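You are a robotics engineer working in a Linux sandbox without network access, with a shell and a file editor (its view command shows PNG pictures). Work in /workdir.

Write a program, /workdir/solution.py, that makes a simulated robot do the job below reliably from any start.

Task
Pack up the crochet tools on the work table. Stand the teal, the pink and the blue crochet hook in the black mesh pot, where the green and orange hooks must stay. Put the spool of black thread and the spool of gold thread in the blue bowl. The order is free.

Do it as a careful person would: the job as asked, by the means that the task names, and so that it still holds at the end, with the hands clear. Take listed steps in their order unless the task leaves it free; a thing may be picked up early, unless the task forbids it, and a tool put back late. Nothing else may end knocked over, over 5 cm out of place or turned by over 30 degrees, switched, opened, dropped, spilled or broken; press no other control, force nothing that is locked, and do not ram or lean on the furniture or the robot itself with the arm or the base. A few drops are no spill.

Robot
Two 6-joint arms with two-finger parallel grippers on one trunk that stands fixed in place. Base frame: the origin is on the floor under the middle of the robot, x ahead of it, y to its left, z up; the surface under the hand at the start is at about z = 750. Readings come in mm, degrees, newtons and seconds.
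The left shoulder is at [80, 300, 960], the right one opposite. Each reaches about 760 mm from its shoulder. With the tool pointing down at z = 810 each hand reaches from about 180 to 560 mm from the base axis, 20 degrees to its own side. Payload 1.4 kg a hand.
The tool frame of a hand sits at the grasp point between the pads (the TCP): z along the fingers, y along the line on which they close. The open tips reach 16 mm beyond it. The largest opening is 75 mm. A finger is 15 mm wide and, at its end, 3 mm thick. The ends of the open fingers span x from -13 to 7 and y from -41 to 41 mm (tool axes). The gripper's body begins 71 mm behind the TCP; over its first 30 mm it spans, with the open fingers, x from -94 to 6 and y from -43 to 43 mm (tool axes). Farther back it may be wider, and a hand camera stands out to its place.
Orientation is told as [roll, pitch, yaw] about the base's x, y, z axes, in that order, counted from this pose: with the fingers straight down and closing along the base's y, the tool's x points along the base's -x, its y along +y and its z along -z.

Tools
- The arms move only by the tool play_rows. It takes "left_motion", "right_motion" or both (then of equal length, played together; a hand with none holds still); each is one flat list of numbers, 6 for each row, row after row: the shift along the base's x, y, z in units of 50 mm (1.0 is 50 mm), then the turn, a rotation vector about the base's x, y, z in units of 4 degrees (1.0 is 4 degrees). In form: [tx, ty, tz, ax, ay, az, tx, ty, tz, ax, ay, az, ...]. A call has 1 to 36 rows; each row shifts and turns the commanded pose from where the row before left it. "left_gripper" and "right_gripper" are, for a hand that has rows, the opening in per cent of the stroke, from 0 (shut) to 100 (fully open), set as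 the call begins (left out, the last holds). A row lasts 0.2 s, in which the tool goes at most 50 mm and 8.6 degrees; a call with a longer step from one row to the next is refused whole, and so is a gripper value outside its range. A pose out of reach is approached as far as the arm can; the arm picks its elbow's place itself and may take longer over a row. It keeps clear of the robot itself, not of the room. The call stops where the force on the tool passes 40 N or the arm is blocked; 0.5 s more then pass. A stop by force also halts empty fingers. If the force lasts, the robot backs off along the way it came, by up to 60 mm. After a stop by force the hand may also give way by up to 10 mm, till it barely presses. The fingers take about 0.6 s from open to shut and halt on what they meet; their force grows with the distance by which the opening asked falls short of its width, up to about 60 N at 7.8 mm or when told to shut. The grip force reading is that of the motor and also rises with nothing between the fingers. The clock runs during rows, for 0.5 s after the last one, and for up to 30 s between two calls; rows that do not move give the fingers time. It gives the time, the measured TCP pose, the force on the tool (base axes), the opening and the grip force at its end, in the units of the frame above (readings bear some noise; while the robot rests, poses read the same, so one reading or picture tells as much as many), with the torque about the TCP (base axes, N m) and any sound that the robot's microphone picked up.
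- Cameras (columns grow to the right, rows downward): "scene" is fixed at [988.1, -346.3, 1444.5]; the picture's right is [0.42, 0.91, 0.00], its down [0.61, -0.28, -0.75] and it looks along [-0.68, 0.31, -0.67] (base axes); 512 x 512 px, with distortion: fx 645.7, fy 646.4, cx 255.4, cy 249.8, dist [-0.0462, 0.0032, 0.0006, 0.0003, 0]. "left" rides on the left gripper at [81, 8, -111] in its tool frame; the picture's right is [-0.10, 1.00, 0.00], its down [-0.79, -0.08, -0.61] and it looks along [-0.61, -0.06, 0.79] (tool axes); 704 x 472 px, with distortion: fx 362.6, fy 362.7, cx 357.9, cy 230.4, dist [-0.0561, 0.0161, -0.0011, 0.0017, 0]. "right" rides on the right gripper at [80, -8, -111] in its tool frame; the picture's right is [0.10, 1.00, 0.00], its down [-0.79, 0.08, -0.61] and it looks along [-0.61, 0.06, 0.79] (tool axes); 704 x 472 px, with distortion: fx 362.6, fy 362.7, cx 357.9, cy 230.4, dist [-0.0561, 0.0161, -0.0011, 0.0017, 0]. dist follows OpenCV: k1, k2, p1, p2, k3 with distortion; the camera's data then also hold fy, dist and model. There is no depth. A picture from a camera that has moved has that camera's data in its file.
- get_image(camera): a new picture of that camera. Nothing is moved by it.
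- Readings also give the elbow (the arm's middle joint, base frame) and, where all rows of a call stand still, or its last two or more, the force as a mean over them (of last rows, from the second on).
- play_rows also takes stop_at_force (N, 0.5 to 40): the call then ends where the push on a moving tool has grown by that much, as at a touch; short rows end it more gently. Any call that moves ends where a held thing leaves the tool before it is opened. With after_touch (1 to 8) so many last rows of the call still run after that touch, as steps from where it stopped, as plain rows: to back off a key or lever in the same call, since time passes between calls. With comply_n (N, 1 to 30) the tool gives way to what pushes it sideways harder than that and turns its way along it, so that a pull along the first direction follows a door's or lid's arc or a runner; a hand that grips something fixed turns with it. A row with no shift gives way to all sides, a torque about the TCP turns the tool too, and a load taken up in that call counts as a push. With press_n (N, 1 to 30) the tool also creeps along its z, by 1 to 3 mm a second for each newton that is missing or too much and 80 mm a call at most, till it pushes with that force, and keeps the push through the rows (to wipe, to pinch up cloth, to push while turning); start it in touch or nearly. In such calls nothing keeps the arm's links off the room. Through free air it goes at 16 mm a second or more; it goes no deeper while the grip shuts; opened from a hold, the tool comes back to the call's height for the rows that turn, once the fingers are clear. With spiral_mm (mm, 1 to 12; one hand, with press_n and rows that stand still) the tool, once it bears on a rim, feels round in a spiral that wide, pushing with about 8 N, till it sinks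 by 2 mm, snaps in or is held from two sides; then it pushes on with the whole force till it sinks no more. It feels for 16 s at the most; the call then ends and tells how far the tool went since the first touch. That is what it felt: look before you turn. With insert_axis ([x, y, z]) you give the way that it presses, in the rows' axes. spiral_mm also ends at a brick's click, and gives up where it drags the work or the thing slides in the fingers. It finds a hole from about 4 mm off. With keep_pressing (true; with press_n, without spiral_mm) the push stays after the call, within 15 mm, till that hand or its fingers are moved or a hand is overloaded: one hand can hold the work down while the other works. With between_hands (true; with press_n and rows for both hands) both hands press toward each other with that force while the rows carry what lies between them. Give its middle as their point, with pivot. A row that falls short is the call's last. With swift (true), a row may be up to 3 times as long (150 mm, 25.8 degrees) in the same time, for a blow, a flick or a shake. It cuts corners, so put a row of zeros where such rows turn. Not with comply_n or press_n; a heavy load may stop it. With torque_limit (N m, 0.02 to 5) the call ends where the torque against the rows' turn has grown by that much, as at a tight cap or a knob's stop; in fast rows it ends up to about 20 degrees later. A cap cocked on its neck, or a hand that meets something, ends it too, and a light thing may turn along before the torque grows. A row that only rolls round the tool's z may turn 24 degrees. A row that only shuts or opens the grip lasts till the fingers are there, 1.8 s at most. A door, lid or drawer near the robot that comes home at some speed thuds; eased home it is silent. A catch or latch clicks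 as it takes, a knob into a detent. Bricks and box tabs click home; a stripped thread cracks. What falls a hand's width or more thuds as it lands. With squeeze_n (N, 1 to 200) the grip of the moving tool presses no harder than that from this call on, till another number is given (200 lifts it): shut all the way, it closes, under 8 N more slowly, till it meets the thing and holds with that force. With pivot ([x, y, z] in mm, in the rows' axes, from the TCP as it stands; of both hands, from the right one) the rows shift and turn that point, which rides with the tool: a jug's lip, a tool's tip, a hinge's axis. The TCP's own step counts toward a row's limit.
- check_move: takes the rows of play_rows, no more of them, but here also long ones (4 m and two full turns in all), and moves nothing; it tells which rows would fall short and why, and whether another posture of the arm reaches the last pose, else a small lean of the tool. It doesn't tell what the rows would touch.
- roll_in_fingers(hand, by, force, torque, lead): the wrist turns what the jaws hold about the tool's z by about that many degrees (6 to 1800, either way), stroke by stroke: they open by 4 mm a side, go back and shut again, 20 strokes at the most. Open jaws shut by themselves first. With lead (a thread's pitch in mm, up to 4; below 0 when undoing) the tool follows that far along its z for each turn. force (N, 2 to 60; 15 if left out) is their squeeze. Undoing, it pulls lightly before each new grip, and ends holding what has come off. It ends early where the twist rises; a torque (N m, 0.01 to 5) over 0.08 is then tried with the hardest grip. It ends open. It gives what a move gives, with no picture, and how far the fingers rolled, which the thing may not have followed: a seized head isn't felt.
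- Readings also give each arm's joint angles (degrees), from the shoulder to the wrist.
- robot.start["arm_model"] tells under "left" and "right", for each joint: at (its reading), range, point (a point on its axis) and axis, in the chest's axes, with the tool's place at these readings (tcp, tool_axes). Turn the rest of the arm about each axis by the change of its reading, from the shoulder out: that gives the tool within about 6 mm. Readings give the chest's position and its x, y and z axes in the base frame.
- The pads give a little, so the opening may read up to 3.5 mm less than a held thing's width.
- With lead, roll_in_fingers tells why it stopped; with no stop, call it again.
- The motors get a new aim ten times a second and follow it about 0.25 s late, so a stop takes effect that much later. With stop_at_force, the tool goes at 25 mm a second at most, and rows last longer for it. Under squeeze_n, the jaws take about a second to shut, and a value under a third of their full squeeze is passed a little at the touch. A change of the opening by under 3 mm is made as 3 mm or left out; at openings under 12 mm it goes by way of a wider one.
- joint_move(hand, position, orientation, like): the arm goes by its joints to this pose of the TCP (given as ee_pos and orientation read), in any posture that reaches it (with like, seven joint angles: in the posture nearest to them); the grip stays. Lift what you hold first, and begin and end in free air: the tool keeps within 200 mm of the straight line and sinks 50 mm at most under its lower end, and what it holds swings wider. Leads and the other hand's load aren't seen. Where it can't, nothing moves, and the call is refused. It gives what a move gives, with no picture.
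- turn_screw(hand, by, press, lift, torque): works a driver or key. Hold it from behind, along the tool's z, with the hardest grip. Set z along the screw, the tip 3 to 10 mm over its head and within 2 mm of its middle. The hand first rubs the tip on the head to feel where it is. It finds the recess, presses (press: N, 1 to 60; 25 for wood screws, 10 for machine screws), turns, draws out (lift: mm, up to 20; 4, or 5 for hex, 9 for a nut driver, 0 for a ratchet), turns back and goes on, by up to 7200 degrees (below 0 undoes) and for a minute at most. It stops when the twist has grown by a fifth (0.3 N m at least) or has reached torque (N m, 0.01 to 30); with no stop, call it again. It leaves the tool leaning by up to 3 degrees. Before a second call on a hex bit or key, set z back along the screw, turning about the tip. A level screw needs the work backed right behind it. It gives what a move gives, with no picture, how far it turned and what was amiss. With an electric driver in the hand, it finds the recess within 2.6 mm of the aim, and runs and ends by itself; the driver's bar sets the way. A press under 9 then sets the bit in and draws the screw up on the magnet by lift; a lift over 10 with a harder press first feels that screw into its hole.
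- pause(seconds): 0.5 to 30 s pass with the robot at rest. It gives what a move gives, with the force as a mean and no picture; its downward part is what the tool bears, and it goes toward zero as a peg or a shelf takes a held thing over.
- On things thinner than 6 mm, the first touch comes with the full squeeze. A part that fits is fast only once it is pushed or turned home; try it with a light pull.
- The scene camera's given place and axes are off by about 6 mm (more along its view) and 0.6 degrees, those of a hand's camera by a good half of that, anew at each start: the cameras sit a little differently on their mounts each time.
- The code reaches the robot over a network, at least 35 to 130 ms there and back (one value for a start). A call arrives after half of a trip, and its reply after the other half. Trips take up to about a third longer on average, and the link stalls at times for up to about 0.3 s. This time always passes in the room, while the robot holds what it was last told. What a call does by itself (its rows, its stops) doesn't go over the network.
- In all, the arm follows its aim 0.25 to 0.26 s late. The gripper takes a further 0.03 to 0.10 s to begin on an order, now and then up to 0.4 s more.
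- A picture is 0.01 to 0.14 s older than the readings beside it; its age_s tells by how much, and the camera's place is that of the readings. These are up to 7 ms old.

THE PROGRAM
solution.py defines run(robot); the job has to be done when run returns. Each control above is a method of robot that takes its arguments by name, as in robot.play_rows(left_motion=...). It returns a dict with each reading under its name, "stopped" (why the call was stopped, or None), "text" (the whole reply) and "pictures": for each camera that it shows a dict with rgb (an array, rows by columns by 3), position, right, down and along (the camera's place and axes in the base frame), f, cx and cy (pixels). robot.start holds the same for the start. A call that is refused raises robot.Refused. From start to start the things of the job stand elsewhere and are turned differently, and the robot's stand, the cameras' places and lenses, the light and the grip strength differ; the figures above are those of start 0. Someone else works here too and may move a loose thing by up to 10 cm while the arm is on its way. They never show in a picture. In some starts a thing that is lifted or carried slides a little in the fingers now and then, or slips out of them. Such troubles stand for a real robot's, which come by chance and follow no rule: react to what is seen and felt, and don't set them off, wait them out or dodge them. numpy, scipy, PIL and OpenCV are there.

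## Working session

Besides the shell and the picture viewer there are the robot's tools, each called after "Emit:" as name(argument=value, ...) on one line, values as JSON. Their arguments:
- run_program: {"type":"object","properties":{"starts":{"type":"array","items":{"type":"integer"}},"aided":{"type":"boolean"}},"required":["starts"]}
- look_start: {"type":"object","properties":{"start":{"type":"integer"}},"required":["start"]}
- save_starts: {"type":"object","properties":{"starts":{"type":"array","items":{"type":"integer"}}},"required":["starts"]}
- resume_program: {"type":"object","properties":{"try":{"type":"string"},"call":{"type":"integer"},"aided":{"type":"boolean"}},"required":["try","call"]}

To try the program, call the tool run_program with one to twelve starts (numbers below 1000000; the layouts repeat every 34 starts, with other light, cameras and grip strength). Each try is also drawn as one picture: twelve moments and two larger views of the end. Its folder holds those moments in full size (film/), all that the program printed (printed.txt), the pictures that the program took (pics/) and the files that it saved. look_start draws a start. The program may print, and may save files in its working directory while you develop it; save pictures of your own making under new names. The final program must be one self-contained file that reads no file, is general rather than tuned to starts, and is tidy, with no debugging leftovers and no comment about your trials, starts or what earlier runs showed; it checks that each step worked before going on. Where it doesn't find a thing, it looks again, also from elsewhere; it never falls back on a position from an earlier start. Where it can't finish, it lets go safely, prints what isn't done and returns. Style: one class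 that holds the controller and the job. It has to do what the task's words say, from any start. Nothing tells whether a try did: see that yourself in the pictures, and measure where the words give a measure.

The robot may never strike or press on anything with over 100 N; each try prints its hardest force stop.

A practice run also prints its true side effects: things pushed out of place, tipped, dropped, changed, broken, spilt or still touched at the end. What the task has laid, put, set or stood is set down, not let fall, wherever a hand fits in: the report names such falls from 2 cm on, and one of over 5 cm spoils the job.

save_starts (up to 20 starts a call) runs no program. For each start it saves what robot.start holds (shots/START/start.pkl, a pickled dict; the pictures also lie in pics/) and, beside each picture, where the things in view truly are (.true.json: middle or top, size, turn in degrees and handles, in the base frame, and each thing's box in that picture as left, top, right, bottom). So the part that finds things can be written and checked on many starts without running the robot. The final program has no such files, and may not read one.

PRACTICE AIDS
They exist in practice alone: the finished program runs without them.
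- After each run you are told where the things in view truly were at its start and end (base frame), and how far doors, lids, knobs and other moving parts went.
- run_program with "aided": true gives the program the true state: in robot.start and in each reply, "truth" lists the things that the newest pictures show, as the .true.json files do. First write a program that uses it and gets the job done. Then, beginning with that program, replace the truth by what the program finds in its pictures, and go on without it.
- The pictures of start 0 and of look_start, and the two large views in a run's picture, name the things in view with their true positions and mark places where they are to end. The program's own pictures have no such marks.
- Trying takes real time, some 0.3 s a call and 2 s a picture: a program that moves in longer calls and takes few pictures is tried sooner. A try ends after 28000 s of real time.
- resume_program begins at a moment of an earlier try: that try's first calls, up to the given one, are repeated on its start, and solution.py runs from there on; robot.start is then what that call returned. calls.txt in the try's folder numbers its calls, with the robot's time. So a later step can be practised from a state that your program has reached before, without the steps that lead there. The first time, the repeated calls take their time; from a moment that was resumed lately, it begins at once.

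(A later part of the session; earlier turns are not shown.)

View /workdir/dev/o.png

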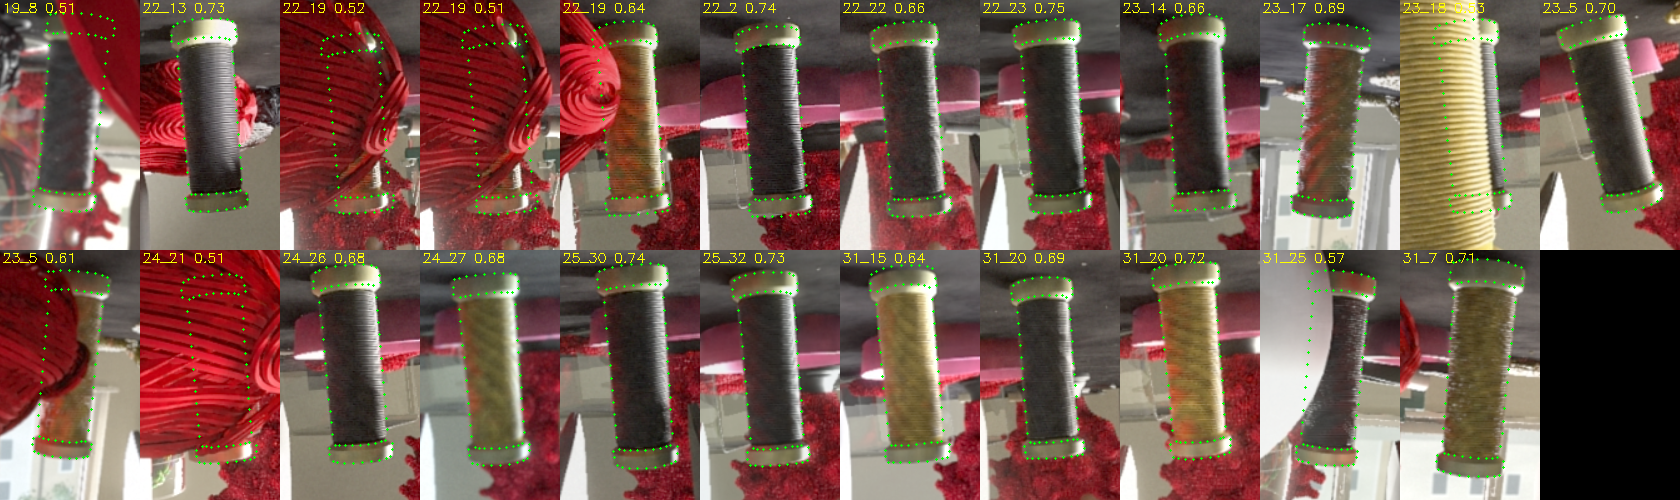

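```bash
cd /workdir; wc -l src/*; cat src/a_head.py src/b_kin.py src/c_cam.py
```

```text
   17 src/a_head.py
  128 src/b_kin.py
  223 src/c_cam.py
  359 src/d_see.py
  133 src/e_room.py
  263 src/k_ctl.py
  227 src/l_plan.py
  427 src/m_job.py
 1777 total
"""Pack up the crochet tools: three hooks into the mesh pot, two spools into the blue bowl.

The robot first photographs the table with both hand cameras and calibrates its arms on the
cloth's texture. Every grasp and every release is then planned against what the cameras show,
looked at again from close by, and checked afterwards. Units are mm and degrees, in the base frame.
"""
from types import SimpleNamespace as Record

import cv2
import numpy as np
from scipy import ndimage
from scipy.optimize import least_squares, minimize
from scipy.spatial.transform import Rotation

TABLE = 750.0
UP = np.array([0.0, 0.0, 1.0])

# ---------------------------------------------------------------- the arms

SIDE = {"left": 1, "right": -1}
OTHER = {"left": "right", "right": "left"}
STROKE = 75.0
UPPER_ARM, FOREARM, WRIST, STRAIGHT_ELBOW = 264.0, 252.25, 74.0, 13.76
WRIST_TO_TCP = np.array([44.0, 0.0, 166.3])
JOINT_LOW = np.array([-148.0, -88.0, 30.0, -88.0, 2.0, -118.0])
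JOINT_HIGH = np.array([173.0, 118.0, 175.0, 88.0, 178.0, 118.0])
FINGERS_DOWN = np.diag([-1.0, 1.0, -1.0])
LINK_WEIGHTS = np.array([13.7, 9.8, 4.9, 3.9, 6.9])

# By how much friction makes each link trail its command, and which share of that the motor does not read.
FRICTION = np.array([0.32, 0.45, 0.3, 0.2, 0.28, 0.26])
UNREAD = np.array([0.44, 0, 0, 0, 0.28, 0.15])

# An arm's calibration: 6 joint offsets, 3 for the shift of its foot, 4 for the sag of joints 2 to 5
# per N m, 6 for the seat of its camera and 3 for the tilt of its foot. These are the prior's mean and spread.
ARM_MEAN = np.array([0.0] * 9 + [0.04, 0.11, 0.31, 0.63] + [0, 0, -1.3, 0, 0, 0] + [0, -1.0, 0])
ARM_SPREAD = np.array([1, 1, 1, 3, 3, 3, 12, 8, 5, 0.015, 0.04, 0.07, 0.12, 0.7, 0.5, 0.9, 0.35, 0.35, 0.35, 0.2, 0.4, 0.01])


def unit(v):
    return v / np.maximum(np.linalg.norm(v, axis=-1, keepdims=True), 1e-9)


def turn(axis, degrees):
    """Rotation matrices about the x, y or z axis (0, 1, 2)."""
    a = np.radians(degrees)
    i, j = (axis + 1) % 3, (axis + 2) % 3
    m = np.zeros(np.shape(a) + (3, 3))
    m[..., axis, axis] = 1
    m[..., i, i] = m[..., j, j] = np.cos(a)
    m[..., j, i] = np.sin(a)
    m[..., i, j] = -np.sin(a)
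    return m


def from_rotvec(degrees):
    return Rotation.from_rotvec(degrees, degrees=True).as_matrix()


def to_rotvec(matrix):
    return Rotation.from_matrix(matrix).as_rotvec(degrees=True)


def attitude(heading, pitch=0.0, bank=0.0, roll=0.0):
    """Tool axes for fingers that lean from straight down toward a heading, the camera behind them."""
    return turn(2, heading) @ turn(0, bank) @ turn(1, np.negative(pitch)) @ FINGERS_DOWN @ turn(2, roll)


def foot(hand):
    return np.array([60.0, 300.0 * SIDE[hand], 960.0])


def chain(hand, q):
    """Shoulder, elbow, wrist joint, wrist centre and TCP, the wrist's axes and the tool's axes."""
    q1, q2, q3, q4, q5, q6 = np.moveaxis(q, -1, 0)
    swing = turn(2, -SIDE[hand] * q1)
    wrist_axes = swing @ turn(1, q2 + q3 + q4)
    tool = wrist_axes @ turn(0, -SIDE[hand] * (q5 - 90)) @ turn(2, -SIDE[hand] * q6)
    links = [foot(hand) + 20 * swing[..., 0], UPPER_ARM * (swing @ turn(1, q2))[..., 2],
             FOREARM * (swing @ turn(1, q2 + q3 - STRAIGHT_ELBOW))[..., 2],
             WRIST * wrist_axes[..., 2], tool @ WRIST_TO_TCP]
    return np.cumsum(np.stack(links, -2), -2), wrist_axes, tool


def forward(hand, q):
    points, _, tool = chain(hand, q)
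    return points[..., 4, :], tool


def inverse(hand, p, axes):
    """Joint angles for a tool pose; out of reach, the elbow's angle lies below its range."""
    w = p - axes @ WRIST_TO_TCP - foot(hand)
    swing = np.degrees(np.arctan2(w[..., 1], w[..., 0]))
    m = turn(2, -swing) @ axes
    pitch = np.arctan2(m[..., 0, 2], m[..., 2, 2]) % (2 * np.pi)
    out = np.hypot(w[..., 0], w[..., 1]) - 20 - WRIST * np.sin(pitch)
    rise = w[..., 2] - WRIST * np.cos(pitch)
    cosine = (out ** 2 + rise ** 2 - UPPER_ARM ** 2 - FOREARM ** 2) / (2 * UPPER_ARM * FOREARM)
    bend = np.arccos(np.clip(cosine, -1, 1)) - np.sqrt(2 * np.maximum(cosine - 1, 0))
    lift = np.arctan2(out, rise) - np.arctan2(FOREARM * np.sin(bend), UPPER_ARM + FOREARM * np.cos(bend))
    q2, q3 = np.degrees(lift), np.degrees(bend) + STRAIGHT_ELBOW
    q5 = 90 + SIDE[hand] * np.degrees(np.arcsin(np.clip(m[..., 1, 2], -1, 1)))
    q6 = -SIDE[hand] * np.degrees(np.arctan2(m[..., 1, 0], m[..., 1, 1]))
    return np.stack([-SIDE[hand] * swing, q2, q3, np.degrees(pitch) - q2 - q3, q5, q6], -1)


def joint_margin(q):
    return np.minimum(q - JOINT_LOW, JOINT_HIGH - q).min(-1)


def within_limits(q):
    """Joint angles held to their ranges; where the elbow is too straight, the hand is drawn in along the arm."""
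    short = np.maximum(JOINT_LOW[2] - q[..., 2:3], 0)
    return np.clip(q + short * [0, -0.5, 1, -0.5, 0, 0], JOINT_LOW, JOINT_HIGH)


def joint_error(hand, q, calibration):
    """How far the links stand from the motors' readings: fixed offsets and sag under their weight."""
    points, wrist_axes, tool = chain(hand, q)
    masses = np.concatenate([(points[..., :3, :] + points[..., 1:4, :]) / 2, points[..., 3:4, :],
                             (points[..., 4, :] + tool @ [-40.0, 0, -95])[..., None, :]], -2)
    error = np.zeros(np.shape(q)) + calibration[:6]
    for j in range(4):
        axis = wrist_axes[..., 1] if j < 3 else -SIDE[hand] * wrist_axes[..., 0]
        moment = (LINK_WEIGHTS[j:, None] * (masses[..., j:, :] - points[..., j:j + 1, :])).sum(-2) / 1000
        error[..., j + 1] += calibration[9 + j] * (moment[..., 0] * axis[..., 1] - moment[..., 1] * axis[..., 0])
    return error


def true_chain(hand, q, calibration):
    """Where the joints and the TCP truly are at the motors' angles, and the tool's axes."""
    points, _, tool = chain(hand, q + joint_error(hand, q, calibration))
    tilt = from_rotvec(calibration[19:])
    return (points - foot(hand)) @ tilt.T + foot(hand) + calibration[6:9], tilt @ tool


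def true_pose(hand, q, calibration):
    points, tool = true_chain(hand, q, calibration)
    return points[..., 4, :], tool


def motor_angles(hand, p, axes, calibration):
    tilt = from_rotvec(calibration[19:])
    q = inverse(hand, (p - calibration[6:9] - foot(hand)) @ tilt + foot(hand), tilt.T @ axes)
    return q - joint_error(hand, q - calibration[:6], calibration)
# ---------------------------------------------------------------- cameras

# Hull of one finger, measured from its pad, and the outlines of both as the left camera sees them.
FINGER_HULL = np.array([(7, 0, 17), (7, 3.5, 16), (7, 10, -14), (7, 25, -54), (7, 25, -72), (7, 2, -72),
                        (-6, 0, 17), (-13, 0, 13), (-60, 2, -30), (-94, 2, -50), (-94, 25, -72)], float)
FINGER_OUTLINES = [
    [(6, -40.8, 15.4), (6, -43, 6), (6, -45.3, -7.5), (6, -46.6, -12.7), (6, -50.7, -21.2), (6, -54.8, -29.8)],
    [(6, 40.5, 13.9), (6, 42.4, 1.5), (6, 45, -10.6), (6, 47.1, -16.7), (6, 51.7, -28.7)],
    [(4.5, -37.5, 16.4), (-1.6, -37.5, 15.7), (-8.1, -38, 13.8), (-18.2, -38.7, 5.5), (-36.5, -40, -12.4)],
    [(4.1, 37.5, 17.7), (-5.3, 37.5, 18.7), (-15.1, 38, 13.9), (-25.4, 38.7, 5.7), (-41.7, 40, -11.4)]]


def nominal_seat(hand):
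    """Place and axes (right, down, along) of a hand's camera in the tool frame."""
    s = SIDE[hand]
    axes = [[-0.0974 * s, -0.787, -0.6092], [0.9952, -0.077 * s, -0.0597 * s], [0, -0.6122, 0.7907]]
    return np.array([80.45, 7.9 * s, -111.5]), Rotation.from_matrix(axes).as_matrix()


def make_view(name, picture):
    axes = Rotation.from_matrix(np.column_stack([picture[k] for k in ("right", "down", "along")])).as_matrix()
    lens = np.array([[picture["f"], 0, picture["cx"]], [0, picture.get("fy", picture["f"]), picture["cy"]], [0, 0, 1.0]])
    return Record(name=name, rgb=np.asarray(picture["rgb"]), place=np.array(picture["position"], float), axes=axes,
                  lens=lens, dist=np.array(picture.get("dist", np.zeros(5)), float))


def project(view, points):
    """Pixels of points; what lies behind or far beside the camera lands outside the picture."""
    c = (points - view.place) @ view.axes
    depth = np.maximum(c[..., 2], 0.6 * np.hypot(c[..., 0], c[..., 1]) + 1e-6)
    x, y = c[..., 0] / depth, c[..., 1] / depth
    k1, k2, p1, p2, k3 = view.dist
    r2 = x * x + y * y
    gain = 1 + r2 * (k1 + r2 * (k2 + r2 * k3))
    u = x * gain + 2 * p1 * x * y + p2 * (r2 + 2 * x * x)
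    v = y * gain + 2 * p2 * x * y + p1 * (r2 + 2 * y * y)
    return np.stack([view.lens[0, 0] * u + view.lens[0, 2], view.lens[1, 1] * v + view.lens[1, 2]], -1)


def rays(view, pixels):
    flat = cv2.undistortPoints(np.asarray(pixels, float).reshape(-1, 1, 2), view.lens, view.dist)[:, 0]
    return unit(np.column_stack([flat, np.ones(len(flat))]) @ view.axes.T)


def meet_plane(origin, directions, point, normal=UP):
    return origin + directions * (((point - origin) @ normal) / (directions @ normal))[..., None]


def sample(image, pixels):
    """The image's values at pixels of any shape; 0 outside."""
    flat = pixels.reshape(-1, 2).astype(np.float32)
    rows = np.resize(flat, (-(-len(flat) // 512), 512, 2))
    values = cv2.remap(image, rows, None, cv2.INTER_LINEAR)
    return values.reshape((-1,) + image.shape[2:])[:len(flat)].reshape(pixels.shape[:-1] + image.shape[2:])


def blur(image, sigma):
    return cv2.GaussianBlur(image, (0, 0), sigma)


def fill_hull(mask, view, points):
    ahead = (points - view.place) @ view.axes[:, 2] > 5
    if ahead.sum() > 2:
        cv2.fillConvexPoly(mask, cv2.convexHull(project(view, points[ahead]).astype(np.int32)), 1)
    return mask


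def robot_mask(view, arms, margin):
    """1 where the robot hides the room; arms maps a hand to its joint points, tool axes and opening."""
    mask = np.zeros(view.rgb.shape[:2], np.uint8)
    ball = unit(np.array(np.meshgrid(*[[-1.0, 0, 1]] * 3)).reshape(3, -1).T)
    for hand, (joints, tool, opening) in arms.items():
        for s in (1, -1):
            fill_hull(mask, view, joints[4] + ((FINGER_HULL + [0, opening / 2, 0]) * [1, s, 1]) @ tool.T)
        body = np.array(np.meshgrid([7.0, -95], [-50.0, 50], [-63.0, -100])).reshape(3, -1).T
        fill_hull(mask, view, joints[4] + body @ tool.T)
        if hand != view.name:
            neck, stalk, lens = joints[4] + np.array([[-44, 0, -100], [-20, 0, -124], [86, 0, -124]]) @ tool.T
            for a, b, radius in [(joints[0], joints[1], 45), (joints[1], joints[2], 45), (joints[2], joints[3], 62),
                                 (joints[3], neck, 42), (stalk, lens, 14)]:
                fill_hull(mask, view, np.vstack([a + radius * ball, b + radius * ball]))
    return cv2.dilate(mask, np.ones((2 * margin + 1,) * 2, np.uint8))


def seat_from_fingers(hand, views):
    """The camera's place in the tool frame, from the outline of the open fingers, which never moves."""
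    slopes = []
    for view in views:
        grey = blur(np.log(view.rgb.mean(2, dtype=np.float32) + 10), 0.8)
        slopes.append(np.hypot(cv2.Sobel(grey, cv2.CV_32F, 1, 0), cv2.Sobel(grey, cv2.CV_32F, 0, 1)))
    edges = np.sqrt(np.minimum(np.median(slopes, 0), 0.8)).astype(np.float32)
    edges -= blur(edges, 5)
    outline = np.vstack([np.linspace(a, b, 8) for line in FINGER_OUTLINES for a, b in zip(line, line[1:])])
    outline[:, 1] *= SIDE[hand]
    place, axes = nominal_seat(hand)
    camera = Record(place=np.zeros(3), axes=axes, lens=views[0].lens, dist=views[0].dist)
    for span, steps, sigma in ((10, 21, 1.5), (1.6, 9, 0.7), (0.4, 9, 0.5)):
        places = place + np.array(np.meshgrid(*[np.linspace(-span, span, steps)] * 3)).reshape(3, -1).T
        place = places[sample(blur(edges, sigma), project(camera, outline - places[:, None])).mean(1).argmax()]
    return place


# ---------------------------------------------------------------- registration on the cloth

def table_grid(step):
    x, y = np.meshgrid(np.arange(270.0, 920, step), np.arange(-500.0, 500, step), indexing="ij")
    return np.stack([x, y, np.full_like(x, TABLE)], -1)


CLOTH_STEP = 1.5
CLOTH = table_grid(CLOTH_STEP)


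def pixel_size(view, points):
    """Length on the table that one pixel covers."""
    return ((points - view.place) ** 2).sum(-1) / max(view.place[2] - TABLE, 1) / view.lens[0, 0]


def cloth_texture(view):
    """The bare cloth's mottling as seen from above, and the weight that each of its cells deserves."""
    smooth = blur(view.rgb.astype(np.float32), 1.2)
    bare = (np.ptp(smooth, axis=2) < 0.22 * (smooth.max(2) + 25)) & (smooth.mean(2) < 115) & (view.hidden == 0)
    bare = cv2.erode(bare.astype(np.uint8), np.ones((5, 5), np.uint8)).astype(np.float32)
    pixels, size = project(view, CLOTH), pixel_size(view, CLOTH)
    valid = ((sample(bare, pixels) > 0.99) & (size < 3.5)).astype(np.float32)
    grey = sample(np.log(blur(view.rgb.mean(2, dtype=np.float32), 0.8) + 12), pixels) * valid
    fine, broad = (blur(grey, sigma) / (blur(valid, sigma) + 1e-4) for sigma in (1.2, 7))
    return np.clip(fine - broad, -0.12, 0.12) * valid, (valid / (1 + size)).astype(np.float32)


def blend_textures(textures):
    weight = sum(w for _, w in textures)
    return sum(t * w for t, w in textures) / (weight + 1e-6), weight


def match_textures(a, b, radius, step=16, half=16):
    """Pairs of table points at which two textures show the same patch, outliers removed."""
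    shared = cv2.blur(((a[1] > 0) & (b[1] > 0)).astype(np.float32), (2 * half + 1,) * 2)
    edge = half + radius
    pairs = []
    for i, j in np.argwhere(shared[edge:-edge:step, edge:-edge:step] > 0.7) * step + edge:
        fit = cv2.matchTemplate(b[0][i - edge:i + edge + 1, j - edge:j + edge + 1],
                                a[0][i - half:i + half + 1, j - half:j + half + 1], cv2.TM_CCOEFF_NORMED)
        r, c = np.unravel_index(fit.argmax(), fit.shape)
        if fit[r, c] > 0.5 and 0 < r < 2 * radius and 0 < c < 2 * radius:
            peak = [k - radius + (f[0] - f[2]) / (2 * (f[0] + f[2] - 2 * f[1]) - 1e-9)
                    for k, f in ((r, fit[r - 1:r + 2, c]), (c, fit[r, c - 1:c + 2]))]
            pairs.append((CLOTH[i, j], CLOTH[i, j] + CLOTH_STEP * np.append(peak, 0)))
    pairs = np.array(pairs).reshape(-1, 2, 3)
    if len(pairs) < 8:
        return pairs[:0]
    warp, inliers = cv2.findHomography(pairs[:, 0, :2].copy(), pairs[:, 1, :2].copy(), cv2.RANSAC, 3.0)
    return pairs[:0] if warp is None or inliers.sum() < 8 else pairs[inliers.ravel() > 0]


def register(view, reference, radii, spread):
    """Correct a view's pose till its cloth agrees with the reference; False leaves it as it was."""
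    place, axes, change = view.place, view.axes, np.zeros(6)
    for radius in radii:
        pairs = match_textures(cloth_texture(view), reference, radius, step=12)
        if len(pairs) < 10:
            view.place, view.axes = place, axes
            return False
        seen = (pairs[:, 0] - view.place) @ view.axes

        def misfit(x):
            hits = meet_plane(place + x[:3], seen @ (from_rotvec(x[3:]) @ axes).T, TABLE * UP)
            return np.append((hits - pairs[:, 1])[:, :2], x / np.repeat(spread, 3))

        change = least_squares(misfit, change, loss="soft_l1").x
        view.place, view.axes = place + change[:3], from_rotvec(change[3:]) @ axes
    return True


def camera_pose(hand, q, seat, calibration):
    p, tool = true_pose(hand, q, calibration)
    return p + tool @ (seat + calibration[13:16]), tool @ from_rotvec(calibration[16:19]) @ nominal_seat(hand)[1]


def soften(errors, scale):
    """Errors for a least-squares fit in which outliers count less."""
    return errors / (1 + (errors / scale) ** 2) ** 0.25


def adjust(views, seats, calibrations, scene_pose):
    """Bundle adjustment of the views' poses and both arms' calibrations over all pairs of views."""
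    textures = [cloth_texture(view) for view in views]
    index, seen, spread = [], [], []
    for a in range(len(views)):
        for b in range(a):
            pairs = match_textures(textures[a], textures[b], 6, step=22)
            index += [(a, b)] * len(pairs)
            seen.append(np.stack([(pairs[:, k] - views[v].place) @ views[v].axes for k, v in enumerate((a, b))], 1))
            spread.append(0.6 + 0.3 * (pixel_size(views[a], pairs[:, 0]) + pixel_size(views[b], pairs[:, 1])))
    index, seen, spread = np.array(index, int).reshape(-1, 2), np.vstack(seen), np.concatenate(spread)
    places, axes = np.array([v.place for v in views]), np.array([v.axes for v in views])
    own = {name: [i for i, v in enumerate(views) if v.name == name] for name in ("scene", *SIDE)}

    def unpack(x):
        change = x[:6 * len(views)].reshape(-1, 6)
        arms = dict(zip(SIDE, x[6 * len(views):].reshape(2, -1)))
        return places + change[:, :3], from_rotvec(change[:, 3:]) @ axes, arms

    def misfit(x):
        place, axis, arms = unpack(x)
        hits = meet_plane(place[index], np.einsum("nkij,nkj->nki", axis[index], seen), TABLE * UP)
        terms = [soften((hits[:, 0] - hits[:, 1])[:, :2] / spread[:, None], 1)]
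        for name, rows in own.items():
            if rows and name == "scene":
                terms += [(place[rows] - scene_pose[0]) / 5, to_rotvec(axis[rows] @ scene_pose[1].T) / 0.45]
            elif rows:
                p, a = camera_pose(name, np.array([views[i].q for i in rows]), seats[name], arms[name])
                terms += [soften((place[rows] - p) / 0.7, 1.5), soften(to_rotvec(axis[rows] @ a.transpose(0, 2, 1)) / 0.13, 1.5)]
        terms += [(arms[hand] - ARM_MEAN) / ARM_SPREAD for hand in SIDE]
        return np.concatenate([t.ravel() for t in terms])

    start = np.concatenate([np.zeros(6 * len(views)), calibrations["left"], calibrations["right"]])
    place, axis, arms = unpack(least_squares(misfit, start, method="lm", ftol=1e-3, max_nfev=8 * len(start)).x)
    for view, p, a in zip(views, place, axis):
        view.place, view.axes = p, a
    return arms
```

```bash
cd /workdir; cat src/d_see.py
```

```text
# ---------------------------------------------------------------- finding things

HOOK_LENGTH = 149.0
HOOK_RADIUS = {"teal": 2.0, "pink": 2.2, "blue": 3.0, "green": 2.2, "orange": 2.5}
SPOOL_RADIUS, SPOOL_LENGTH = 10.0, 56.0
SPOOL_TILTS = (0, 28, 45, 62, 77, 90)
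BOWL_RADIUS, BOWL_RIM, BOWL_FLOOR = 54.5, TABLE + 46, TABLE + 4
POT_RADIUS, POT_RIM, POT_FLOOR = 40.0, TABLE + 98, TABLE + 4
CLOTH_TINT = np.array([1.07, 0.975, 0.955])

# Hue, its tolerance and the least saturation of each colour.
HUES = {"teal": (186, 15, 0.3), "pink": (334, 17, 0.25), "blue": (224, 15, 0.35), "green": (120, 45, 0.16),
        "orange": (24, 15, 0.45), "gold": (40, 24, 0.38), "bowl": (205, 19, 0.15)}


def ramp(x, low, high):
    return np.clip((x - low) / (high - low), 0, 1)


def develop(view):
    """Balance a view's colours on the cloth and note the cloth's brightness."""
    pixels = project(view, CLOTH[100::5, ::5].reshape(-1, 3))
    colours = sample(view.rgb.astype(np.float32), pixels)[seen_at(view, pixels)]
    colours = colours[(np.ptp(colours, axis=1) < 0.3 * colours.max(1)) & (colours.mean(1) < 120)]
    cloth = np.median(colours, 0) if len(colours) > 50 else 50 * CLOTH_TINT
    view.level = float(cloth.mean())
    view.colour = blur((view.rgb * (CLOTH_TINT * view.level / cloth)).astype(np.float32), 0.6)
    view.maps = {}


def seen_at(view, pixels):
    return sample(1 - view.hidden, pixels) > 0


def hue_likeness(hue, name, extra=0):
    centre, tolerance, _ = HUES[name]
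    return ramp(np.abs((hue - centre + 180) % 360 - 180) - extra, tolerance, 0.6 * tolerance)


def thin_line(view, name):
    """A thin hook pales in front of something bright; there it is told by how it differs from its background."""
    behind = cv2.medianBlur(np.minimum(view.colour, 255).astype(np.uint8), 13)
    change = view.colour - behind
    pale = (behind.min(2) > 1.5 * view.level) & (np.ptp(behind, axis=2) < 0.3 * behind.max(2))
    hue = cv2.cvtColor(change + 255, cv2.COLOR_RGB2HSV)[..., 0]
    return pale * hue_likeness(hue, name, 6) * ramp(np.minimum(np.ptp(change, axis=2), -change.min(2)), 16, 30)


def colour_map(view, name):
    """How much each pixel looks like the named colour, from 0 to 255."""
    if name not in view.maps:
        hue, saturation, value = cv2.split(cv2.cvtColor(view.colour, cv2.COLOR_RGB2HSV))
        level = min(view.level, 60)
        if name == "white":
            red, _, blue = cv2.split(view.colour)
            likeness = ramp(value / level, 1.6, 2.6) * ramp(saturation, 0.45, 0.33) * ramp(red / (blue + 1), 0.8, 0.92)
        elif name == "black":
            likeness = ramp(view.colour[..., 1] / level, 2.0, 1.3) * (1 - colour_map(view, "gold") / 255) * (1 - colour_map(view, "bowl") / 255)
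        elif name == "wire":
            grey = np.log(view.colour.min(2) + 10)
            likeness = ramp(cv2.morphologyEx(grey, cv2.MORPH_TOPHAT, np.ones((9, 9))), 0.1, 0.7)
        elif name == "clutter":
            likeness = np.maximum(ramp(value / view.level, 2.0, 2.6), ramp(saturation * value / (value + 30), 0.2, 0.3))
        else:
            least = HUES[name][2]
            likeness = hue_likeness(hue, name) * ramp(saturation / least, 0.6, 1.2) * ramp(saturation * value / level / least, 0.5, 1.5)
        if name in HOOK_RADIUS:
            # Leave out the faint glow that a hook casts on the cloth, and fill in the highlight along its middle.
            chroma = likeness * saturation * value
            likeness *= ramp(chroma / (cv2.dilate(chroma, np.ones((21, 21))) + 1e-3), 0.15, 0.4)
            likeness = cv2.morphologyEx(np.maximum(likeness, thin_line(view, name)), cv2.MORPH_CLOSE, np.ones((7, 7)))
        view.maps[name] = (255.49 * likeness * (1 - view.hidden)).astype(np.uint8)
    return view.maps[name]


def look_up(view, name, points):
    """A colour's likeness (0 to 1) at points in space, and whether the view shows them."""
    pixels = project(view, points)
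    return sample(colour_map(view, name), pixels) / np.float32(255), seen_at(view, pixels)


def ring(radius, count):
    angles = np.linspace(0, 2 * np.pi, count, endpoint=False)
    return radius * np.column_stack([np.cos(angles), np.sin(angles), np.zeros(count)])


def pixel_span(view, points):
    return np.linalg.norm(points - view.place, axis=-1, keepdims=True) / view.lens[0, 0]


def ridge(views, name, points, direction):
    """Mean contrast of a hook's colour against both sides of it, and the weight of the views that show it."""
    total, weight = 0.0, 0.0
    for view in views:
        span = pixel_span(view, points)
        aslant = np.cross(direction, unit(points - view.place))
        across = unit(aslant)
        core, seen = look_up(view, name, points + 0.5 * HOOK_RADIUS[name] * np.multiply.outer([-1, 1], across))
        sides, _ = look_up(view, name, points + np.multiply.outer([-1, 1], across * (HOOK_RADIUS[name] + 3 + 2 * span)))
        share = seen.all(0) * np.linalg.norm(aslant, axis=-1) / (0.7 + span[..., 0])
        total, weight = total + share * np.maximum(core.mean(0) - sides.max(0), 0), weight + share
    return total / np.maximum(weight, 1e-6), weight


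def hook_cloud(views, name, plane, inside):
    """Points where a hook's colour is seen: on a plane, or else at the depth on which the views agree."""
    cloud = [np.zeros((0, 3))]
    for view in views:
        mask = (colour_map(view, name) > 127).astype(np.uint8)
        depth = cv2.distanceTransform(mask, cv2.DIST_L2, 3)
        pixels = np.argwhere((depth > 0) & (depth >= cv2.dilate(depth, np.ones((3, 3)))))[:, ::-1]
        if len(pixels):
            directions = rays(view, pixels[::len(pixels) // 200 + 1])
            if plane:
                cloud.append(meet_plane(view.place, directions, *plane))
            else:
                points = view.place + directions[:, None] * np.arange(60.0, 620, 2)[:, None] * (1 + (view.name == "scene"))
                votes = sum(look_up(other, name, points)[0] for other in views if other is not view) * inside(points)
                best = votes.argmax(1)
                cloud.append(points[np.arange(len(best)), best][votes.max(1) > 0.5])
    cloud = np.vstack(cloud)
    return cloud[inside(cloud)]


def centre_hook(views, name, ends, plane, slack):
    """Shift a hook's ends sideways onto the middle of its colour in all views, within about slack of a plane if given."""
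    t = np.linspace(0.04, 0.96, 24)[:, None]
    taps = np.linspace(-1, 1, 17)[:, None]
    for reach in (5.0, 3.5, 3.0):
        direction, points = unit(ends[1] - ends[0]), ends[0] + t * (ends[1] - ends[0])
        free = frame(direction, [0.01, 0, 1])[:, 1:].T
        rows, offsets = [0.15 * np.eye(4)], [np.zeros(4)]
        if plane:
            rows.append(np.kron(np.eye(2), free @ plane[1]) * 1.5 / slack)
            offsets.append((plane[0] - ends) @ plane[1] * 1.5 / slack)
        for view in views:
            span = pixel_span(view, points)
            across, offset = unit(np.cross(direction, points - view.place)), taps * (HOOK_RADIUS[name] + reach)
            values, seen = look_up(view, name, points + offset[..., None] * across)
            weight = seen.all(0) * ramp(values.max(0) - values[[0, -1]].max(0), 0.2, 0.7) / (0.5 + span[:, 0])
            rows.append(weight[:, None] * np.hstack([(1 - t) * across @ free.T, t * across @ free.T]))
            offsets.append(weight * (values * offset).sum(0) / (values.sum(0) + 1e-6))
        ends = ends + np.linalg.lstsq(np.vstack(rows), np.concatenate(offsets), rcond=None)[0].reshape(2, -1) @ free
    return ends


def slide_hook(views, name, middles, directions, step, focus=0, resting=False):
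    """For each line, the stretch of a hook's length that shows its colour best: middles, scores, shares seen.

    The higher the focus, the more the stretch goes by the end that is seen best. In doubt, a resting hook stands on the floor.
    """
    along = np.arange(-HOOK_LENGTH, HOOK_LENGTH, step)
    contrast, weight = ridge(views, name, middles[:, None] + along[:, None] * directions[:, None], directions[:, None])
    seen = np.minimum(weight / 0.4, 1)
    gain = (contrast - 0.2) * seen
    vote, gain, share = (ndimage.uniform_filter1d(v, int(HOOK_LENGTH / step), mode="constant")
                         for v in (gain * (weight / (weight.max() + 1e-6)) ** focus, gain, seen))
    rise = directions[:, 2:]
    afloat = middles[:, 2:] + along * rise - HOOK_LENGTH / 2 * np.abs(rise) - POT_FLOOR - 2
    best = (vote + 0.08 * resting * (np.abs(rise) > 0.5) * np.exp(-(afloat / 8) ** 2) - 1e-6 * np.abs(along)).argmax(1)
    rows = np.arange(len(best))
    return middles + along[best, None] * directions, gain[rows, best] + 0.2 * share[rows, best], share[rows, best]


def fit_hook(views, name, ends, plane=None, slack=0.05):
    """The match for a hook that is nearest to the given ends."""
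    ends = centre_hook(views, name, ends, plane, slack)
    direction = unit(ends[1:] - ends[:1])
    middle, score, share = slide_hook(views, name, ends.mean(0)[None], direction, 0.5, focus=4, resting=not plane)
    return Record(ends=middle + np.outer([-0.5, 0.5], HOOK_LENGTH * direction), score=score[0], share=share[0])


def find_hook(views, name, inside, plane=None, slack=0.05):
    """The best match for a hook among the points that inside() accepts, on a plane (point, normal) if given."""
    cloud = hook_cloud(views, name, plane, inside)
    if len(cloud) < 6:
        return None
    a, b = cloud[np.random.default_rng(0).integers(len(cloud), size=(2, 3000))]
    keep = np.flatnonzero(np.abs(np.linalg.norm(a - b, axis=1) - 85) < 65)[:500]
    if not len(keep):
        return None
    middles, directions = (a + b)[keep] / 2, unit(a - b)[keep]
    middles, scores, _ = slide_hook(views, name, middles, directions, 7.0)
    lines = [middles[i] + np.outer([-0.5, 0.5], HOOK_LENGTH * directions[i]) for i in np.argsort(-scores)[:4]]
    return best_of([fit_hook(views, name, ends, plane, slack) for ends in lines], 0)


def find_leaning_hook(views, name, pot):
    """The best match for a hook that stands at the edge of the pot's floor and leans on its rim; one view is enough for it."""
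    feet, rests = combinations(pot + ring(POT_RADIUS - 5, 60) + UP * (POT_FLOOR + 2 - POT_RIM), pot + ring(POT_RADIUS - 4, 60))
    directions = unit(rests - feet)[:, None]
    points = feet[:, None] + np.linspace(0, HOOK_LENGTH, 20)[:, None] * directions
    return fit_hook(views, name, points[ridge(views, name, points, directions)[0].mean(1).argmax(), [0, -1]])


def spool_score(views, name, middles, axes):
    """How well spools of the named thread match the views: two pale flanges that stand out, and thread between them."""
    patches = [("white", [(27, 0, 0), (27, 7.5, 0), (27, -7.5, 0), (27, 5, 6), (27, 5, -6), (27, -4, 7), (27, -4, -7)]),
               ("white", [(27, 0, 13.5), (27, 0, -13.5), (30, -9, 9), (30, -9, -9), (30, -12.5, 0)]),
               ("white", [(-26.5, 10, 0), (-26.5, 8, 6), (-26.5, 8, -6)]),
               ("white", [(-32, 12, 0), (-27, 3, 14), (-27, 3, -14)]),
               (name, [(t, 8, s) for t in (-17, -6, 6, 17) for s in (-4, 4)]),
               ("gold", [(t, 0, s) for t in (-12, 8) for s in (-14, 14)])]
    total, weight = 0.0, 0.0
    for view in views:
        toward = unit(view.place - middles)
        local = frame(axes * np.where(((toward + 0.5 * UP) * axes).sum(-1, keepdims=True) < 0, -1, 1), toward)
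        values, seen = zip(*(look_up(view, colour, carry(middles, local, np.array(points))) for colour, points in patches))
        share = seen[0].all(1) * (seen[4].mean(1) > 0.2) / (0.7 + pixel_span(view, middles)[:, 0])
        total += share * np.array([v.sum(1) / np.maximum(s.sum(1), 1) for v, s in zip(values, seen)])
        weight += share
    disc, around, flange, beyond, thread, beside = total / (weight + 1e-6)
    hidden_foot = 0.55 * np.abs(axes[:, 2])
    return (np.maximum(disc - 0.75 * around, 0) * ramp(thread - 0.7 * beside, 0.05, 0.7)
            * (hidden_foot + (1 - hidden_foot) * ramp(flange - beyond, 0.05, 0.5)) * weight / (weight + 0.07 * len(views)))


def find_spool(views, name, floor, inside, tilts=(0,), earlier=()):
    """The best match for a spool that rests on a floor at one of the tilts, its middle accepted by inside().

    What already matched in the earlier views belongs to the clutter and is discounted.
    """
    def score(middles, axes):
        scores = spool_score(views, name, middles, axes)
        return scores - spool_score(earlier, name, middles, axes) if earlier else scores

    def paleness(pictures, points):
        values, seen = sum(np.array(look_up(view, "white", points)) for view in pictures)
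        return values / np.maximum(seen, 1)

    starts = []
    for tilt in tilts:
        axis = turn(1, tilt) @ UP
        flanges = table_grid(3.0 if tilt else 2.5) + UP * (floor - TABLE + axis @ [SPOOL_RADIUS, 0, SPOOL_LENGTH - 1])
        flanges = flanges[paleness(views, flanges) > (0.25 if tilt > 60 else 0.5)]
        if earlier and len(flanges):
            flanges = flanges[paleness(earlier, flanges) < 0.5]
        axes = turn(2, np.arange(0, 360, 15 if tilt else 360)) @ axis
        middles, axes = (flanges[:, None] - 27 * axes).reshape(-1, 3), np.tile(axes, (len(flanges), 1))
        middles, axes = middles[inside(middles)], axes[inside(middles)]
        if len(middles):
            scores = score(middles, axes)
            starts.append((scores.max() * (1 if tilt else 1.25), middles[scores.argmax()], axes[scores.argmax()]))
    if not starts:
        return None
    _, middle, axis = max(starts, key=lambda start: start[0])
    loose = axis[2] < 0.999
    trials = np.random.default_rng(0).uniform(-1, 1, (2, 1500 if loose else 150, 3))
    for span in (5.0, 3.5, 2.5):
        middles, axes = middle + span * trials[0] * [1, 1, loose], from_rotvec(3 * span * trials[1] * loose) @ axis
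        scores = score(middles, axes)
        weights = np.exp((scores - scores.max()) / 0.03)
        middle, axis = weights @ middles / weights.sum(), unit(weights @ axes)
    return Record(ends=middle + np.outer([-0.5, 0.5], SPOOL_LENGTH * axis), score=scores.max())


def aim_at_spool(view, name, ends):
    """A spool shifted across the line of sight to where one view shows it."""
    middle, axis = ends.mean(0), unit(ends[1:] - ends[:1])
    across = frame(middle - view.place, [0.01, 0, 1])[:, 1:]
    for span in (10.0, 3.0):
        middles = middle + np.column_stack(combinations(*[np.linspace(-span, span, 15)] * 2)) @ across.T
        scores = spool_score([view], name, middles, np.repeat(axis, len(middles), 0))
        weights = np.exp((scores - scores.max()) / 0.04)
        middle = weights @ middles / weights.sum()
    return Record(ends=ends + middle - ends.mean(0), score=scores.max())


def best_of(matches, least):
    return max([match for match in matches if match and match.score > least], key=lambda match: match.score, default=None)


def rim_score(views, name, centres):
    """How well the views show a vessel's rim round each centre: the pot's as a pale line, the bowl's as its outline."""
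    outward = ring(1, 60)
    points = centres[:, None] - 1.5 * UP + outward * (POT_RADIUS - 1.5 if name == "pot" else BOWL_RADIUS)
    usual = points.mean(0)
    total, weight = 0.0, 0.0
    for view in views:
        span, toward = pixel_span(view, usual), unit(view.place - usual)
        step = unit(np.cross(np.cross(UP, outward), toward)) * (1.5 + 2 * span)
        brightness = np.log(view.colour[..., 2] + 15)
        inner, middle, outer = (sample(brightness, project(view, points + k * step)) for k in (-1, 0, 1))
        line, edge = 2 * middle - inner - outer, inner - outer
        seen = seen_at(view, project(view, usual)) & (toward[:, 2] > 0.38)
        if name == "bowl":
            line, edge, seen = edge, line, seen & ((toward * outward).sum(1) < 0.25 * toward[:, 2])
        share = seen / (0.7 + span[:, 0])
        total += (np.clip(line / 0.7, -1, 1) - np.minimum(np.abs(edge), 1) / 3) @ share
        weight += max(share.sum(), 20 / (0.7 + span.mean()) / len(views))
    return total / weight


def fit_rim(views, name, centre, directions):
    """A vessel's centre, shifted in the plane of two directions till its rim fits the views."""
    for span in (9.0, 1.5):
        centres = centre + np.column_stack(combinations(*[np.linspace(-span, span, 19)] * 2)) @ directions.T
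        scores = rim_score(views, name, centres)
        weights = np.exp((scores - scores.max()) / 0.03)
        centre = weights @ centres / weights.sum()
    return Record(centre=centre, score=scores.max())


def find_vessel(views, name):
    """The circle at the rim's height that shows the vessel's colour just inside it and lacks it at other radii."""
    colour, height, radii = (("wire", POT_RIM, POT_RADIUS + np.array([-1.5, -8, 5])) if name == "pot" else
                             ("bowl", BOWL_RIM, BOWL_RADIUS + np.array([-4, 3])))
    cells = table_grid(1.5) + UP * (height - TABLE)
    total, weight = sum(np.array(look_up(view, colour, cells)) / (0.7 + pixel_span(view, cells)[..., 0]) for view in views)
    mean = (total / (weight + 0.05)).astype(np.float32)
    distance = 1.5 * np.hypot(*np.mgrid[-45:46, -45:46])
    bands = np.exp(-((distance - radii[:, None, None]) / 1.8) ** 2)
    bands /= bands.sum((1, 2), keepdims=True)
    scores = cv2.filter2D(mean, -1, bands[0] - bands[1:].mean(0), borderType=cv2.BORDER_CONSTANT)
    return fit_rim(views, name, cells.reshape(-1, 3)[scores.argmax()], np.eye(3)[:, :2])


GROUND_STEP = 2.5
GROUND = table_grid(GROUND_STEP)


def measure_ground(views, shapes):
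    """Heights of the clutter on the ground grid, and the table's outline; shapes are point sets to leave out.

    The room is swept level by level: a surface lies where the views agree on its texture.
    """
    layers = []
    for view in views:
        tops = np.zeros(view.hidden.shape, np.float32)
        for points in shapes:
            tops = np.maximum(tops, fill_hull(np.zeros_like(view.hidden), view, points) * np.float32(points[:, 2].max() - TABLE))
        tops[view.hidden > 0] = np.inf
        layers.append((np.dstack([blur(np.log(view.colour.max(2) + 15), 0.7), tops == 0, colour_map(view, "clutter") / np.float32(255)]), tops))

    def level(height):
        total = energy = count = clutter = empty = 0.0
        for view, (layer, tops) in zip(views, layers):
            pixels = project(view, GROUND + UP * height)
            grey, seen, likeness = cv2.split(sample(layer, pixels))
            seen = (seen > 0.99).astype(np.float32)
            texture = (grey - blur(grey * seen, 2.4) / (blur(seen, 2.4) + 1e-4)) * seen
            texture /= np.sqrt(blur(texture ** 2, 2.4) + 1e-3)
            total, energy, count, clutter = total + texture, energy + texture ** 2, count + seen, clutter + likeness * seen
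            empty = empty + sample(((tops > 0) & (tops < height + 3)).astype(np.float32), pixels)
        return blur((total ** 2 - energy) / np.maximum(count * (count - 1), 12), 2.4), clutter / np.maximum(count + empty, 1), count

    levels = np.arange(1.5, 125, 3)
    agreement, clutter, count = (np.array(part) for part in zip(*map(level, levels)))
    bare = cv2.morphologyEx(((clutter[0] < 0.3) & (count[0] > 1)).astype(np.uint8), cv2.MORPH_OPEN, np.ones((11, 11)))
    parts = ndimage.label(bare)[0]
    cloth = (parts == 1 + np.bincount(parts.ravel())[1:].argmax()).astype(np.uint8)
    table = cv2.fillConvexPoly(np.zeros_like(cloth), cv2.convexHull(cv2.findNonZero(cloth)), 1) > 0
    scores = agreement * ramp(clutter, 0.35, 0.75) * ramp(count, 2, 5) - 0.08 * ramp(levels, 50, 80)[:, None, None]
    scores[0] = np.maximum(agreement[0], 0.1)
    heights = ndimage.grey_opening(ndimage.median_filter(levels[scores.argmax(0)] - levels[0], 5), 6)
    heights = np.maximum(heights + 1.5 * (heights > 0), 3.0 * ((clutter[0] > 0.4) & (count[0] > 1)))
    return heights * ndimage.binary_erosion(table, iterations=4), table
```

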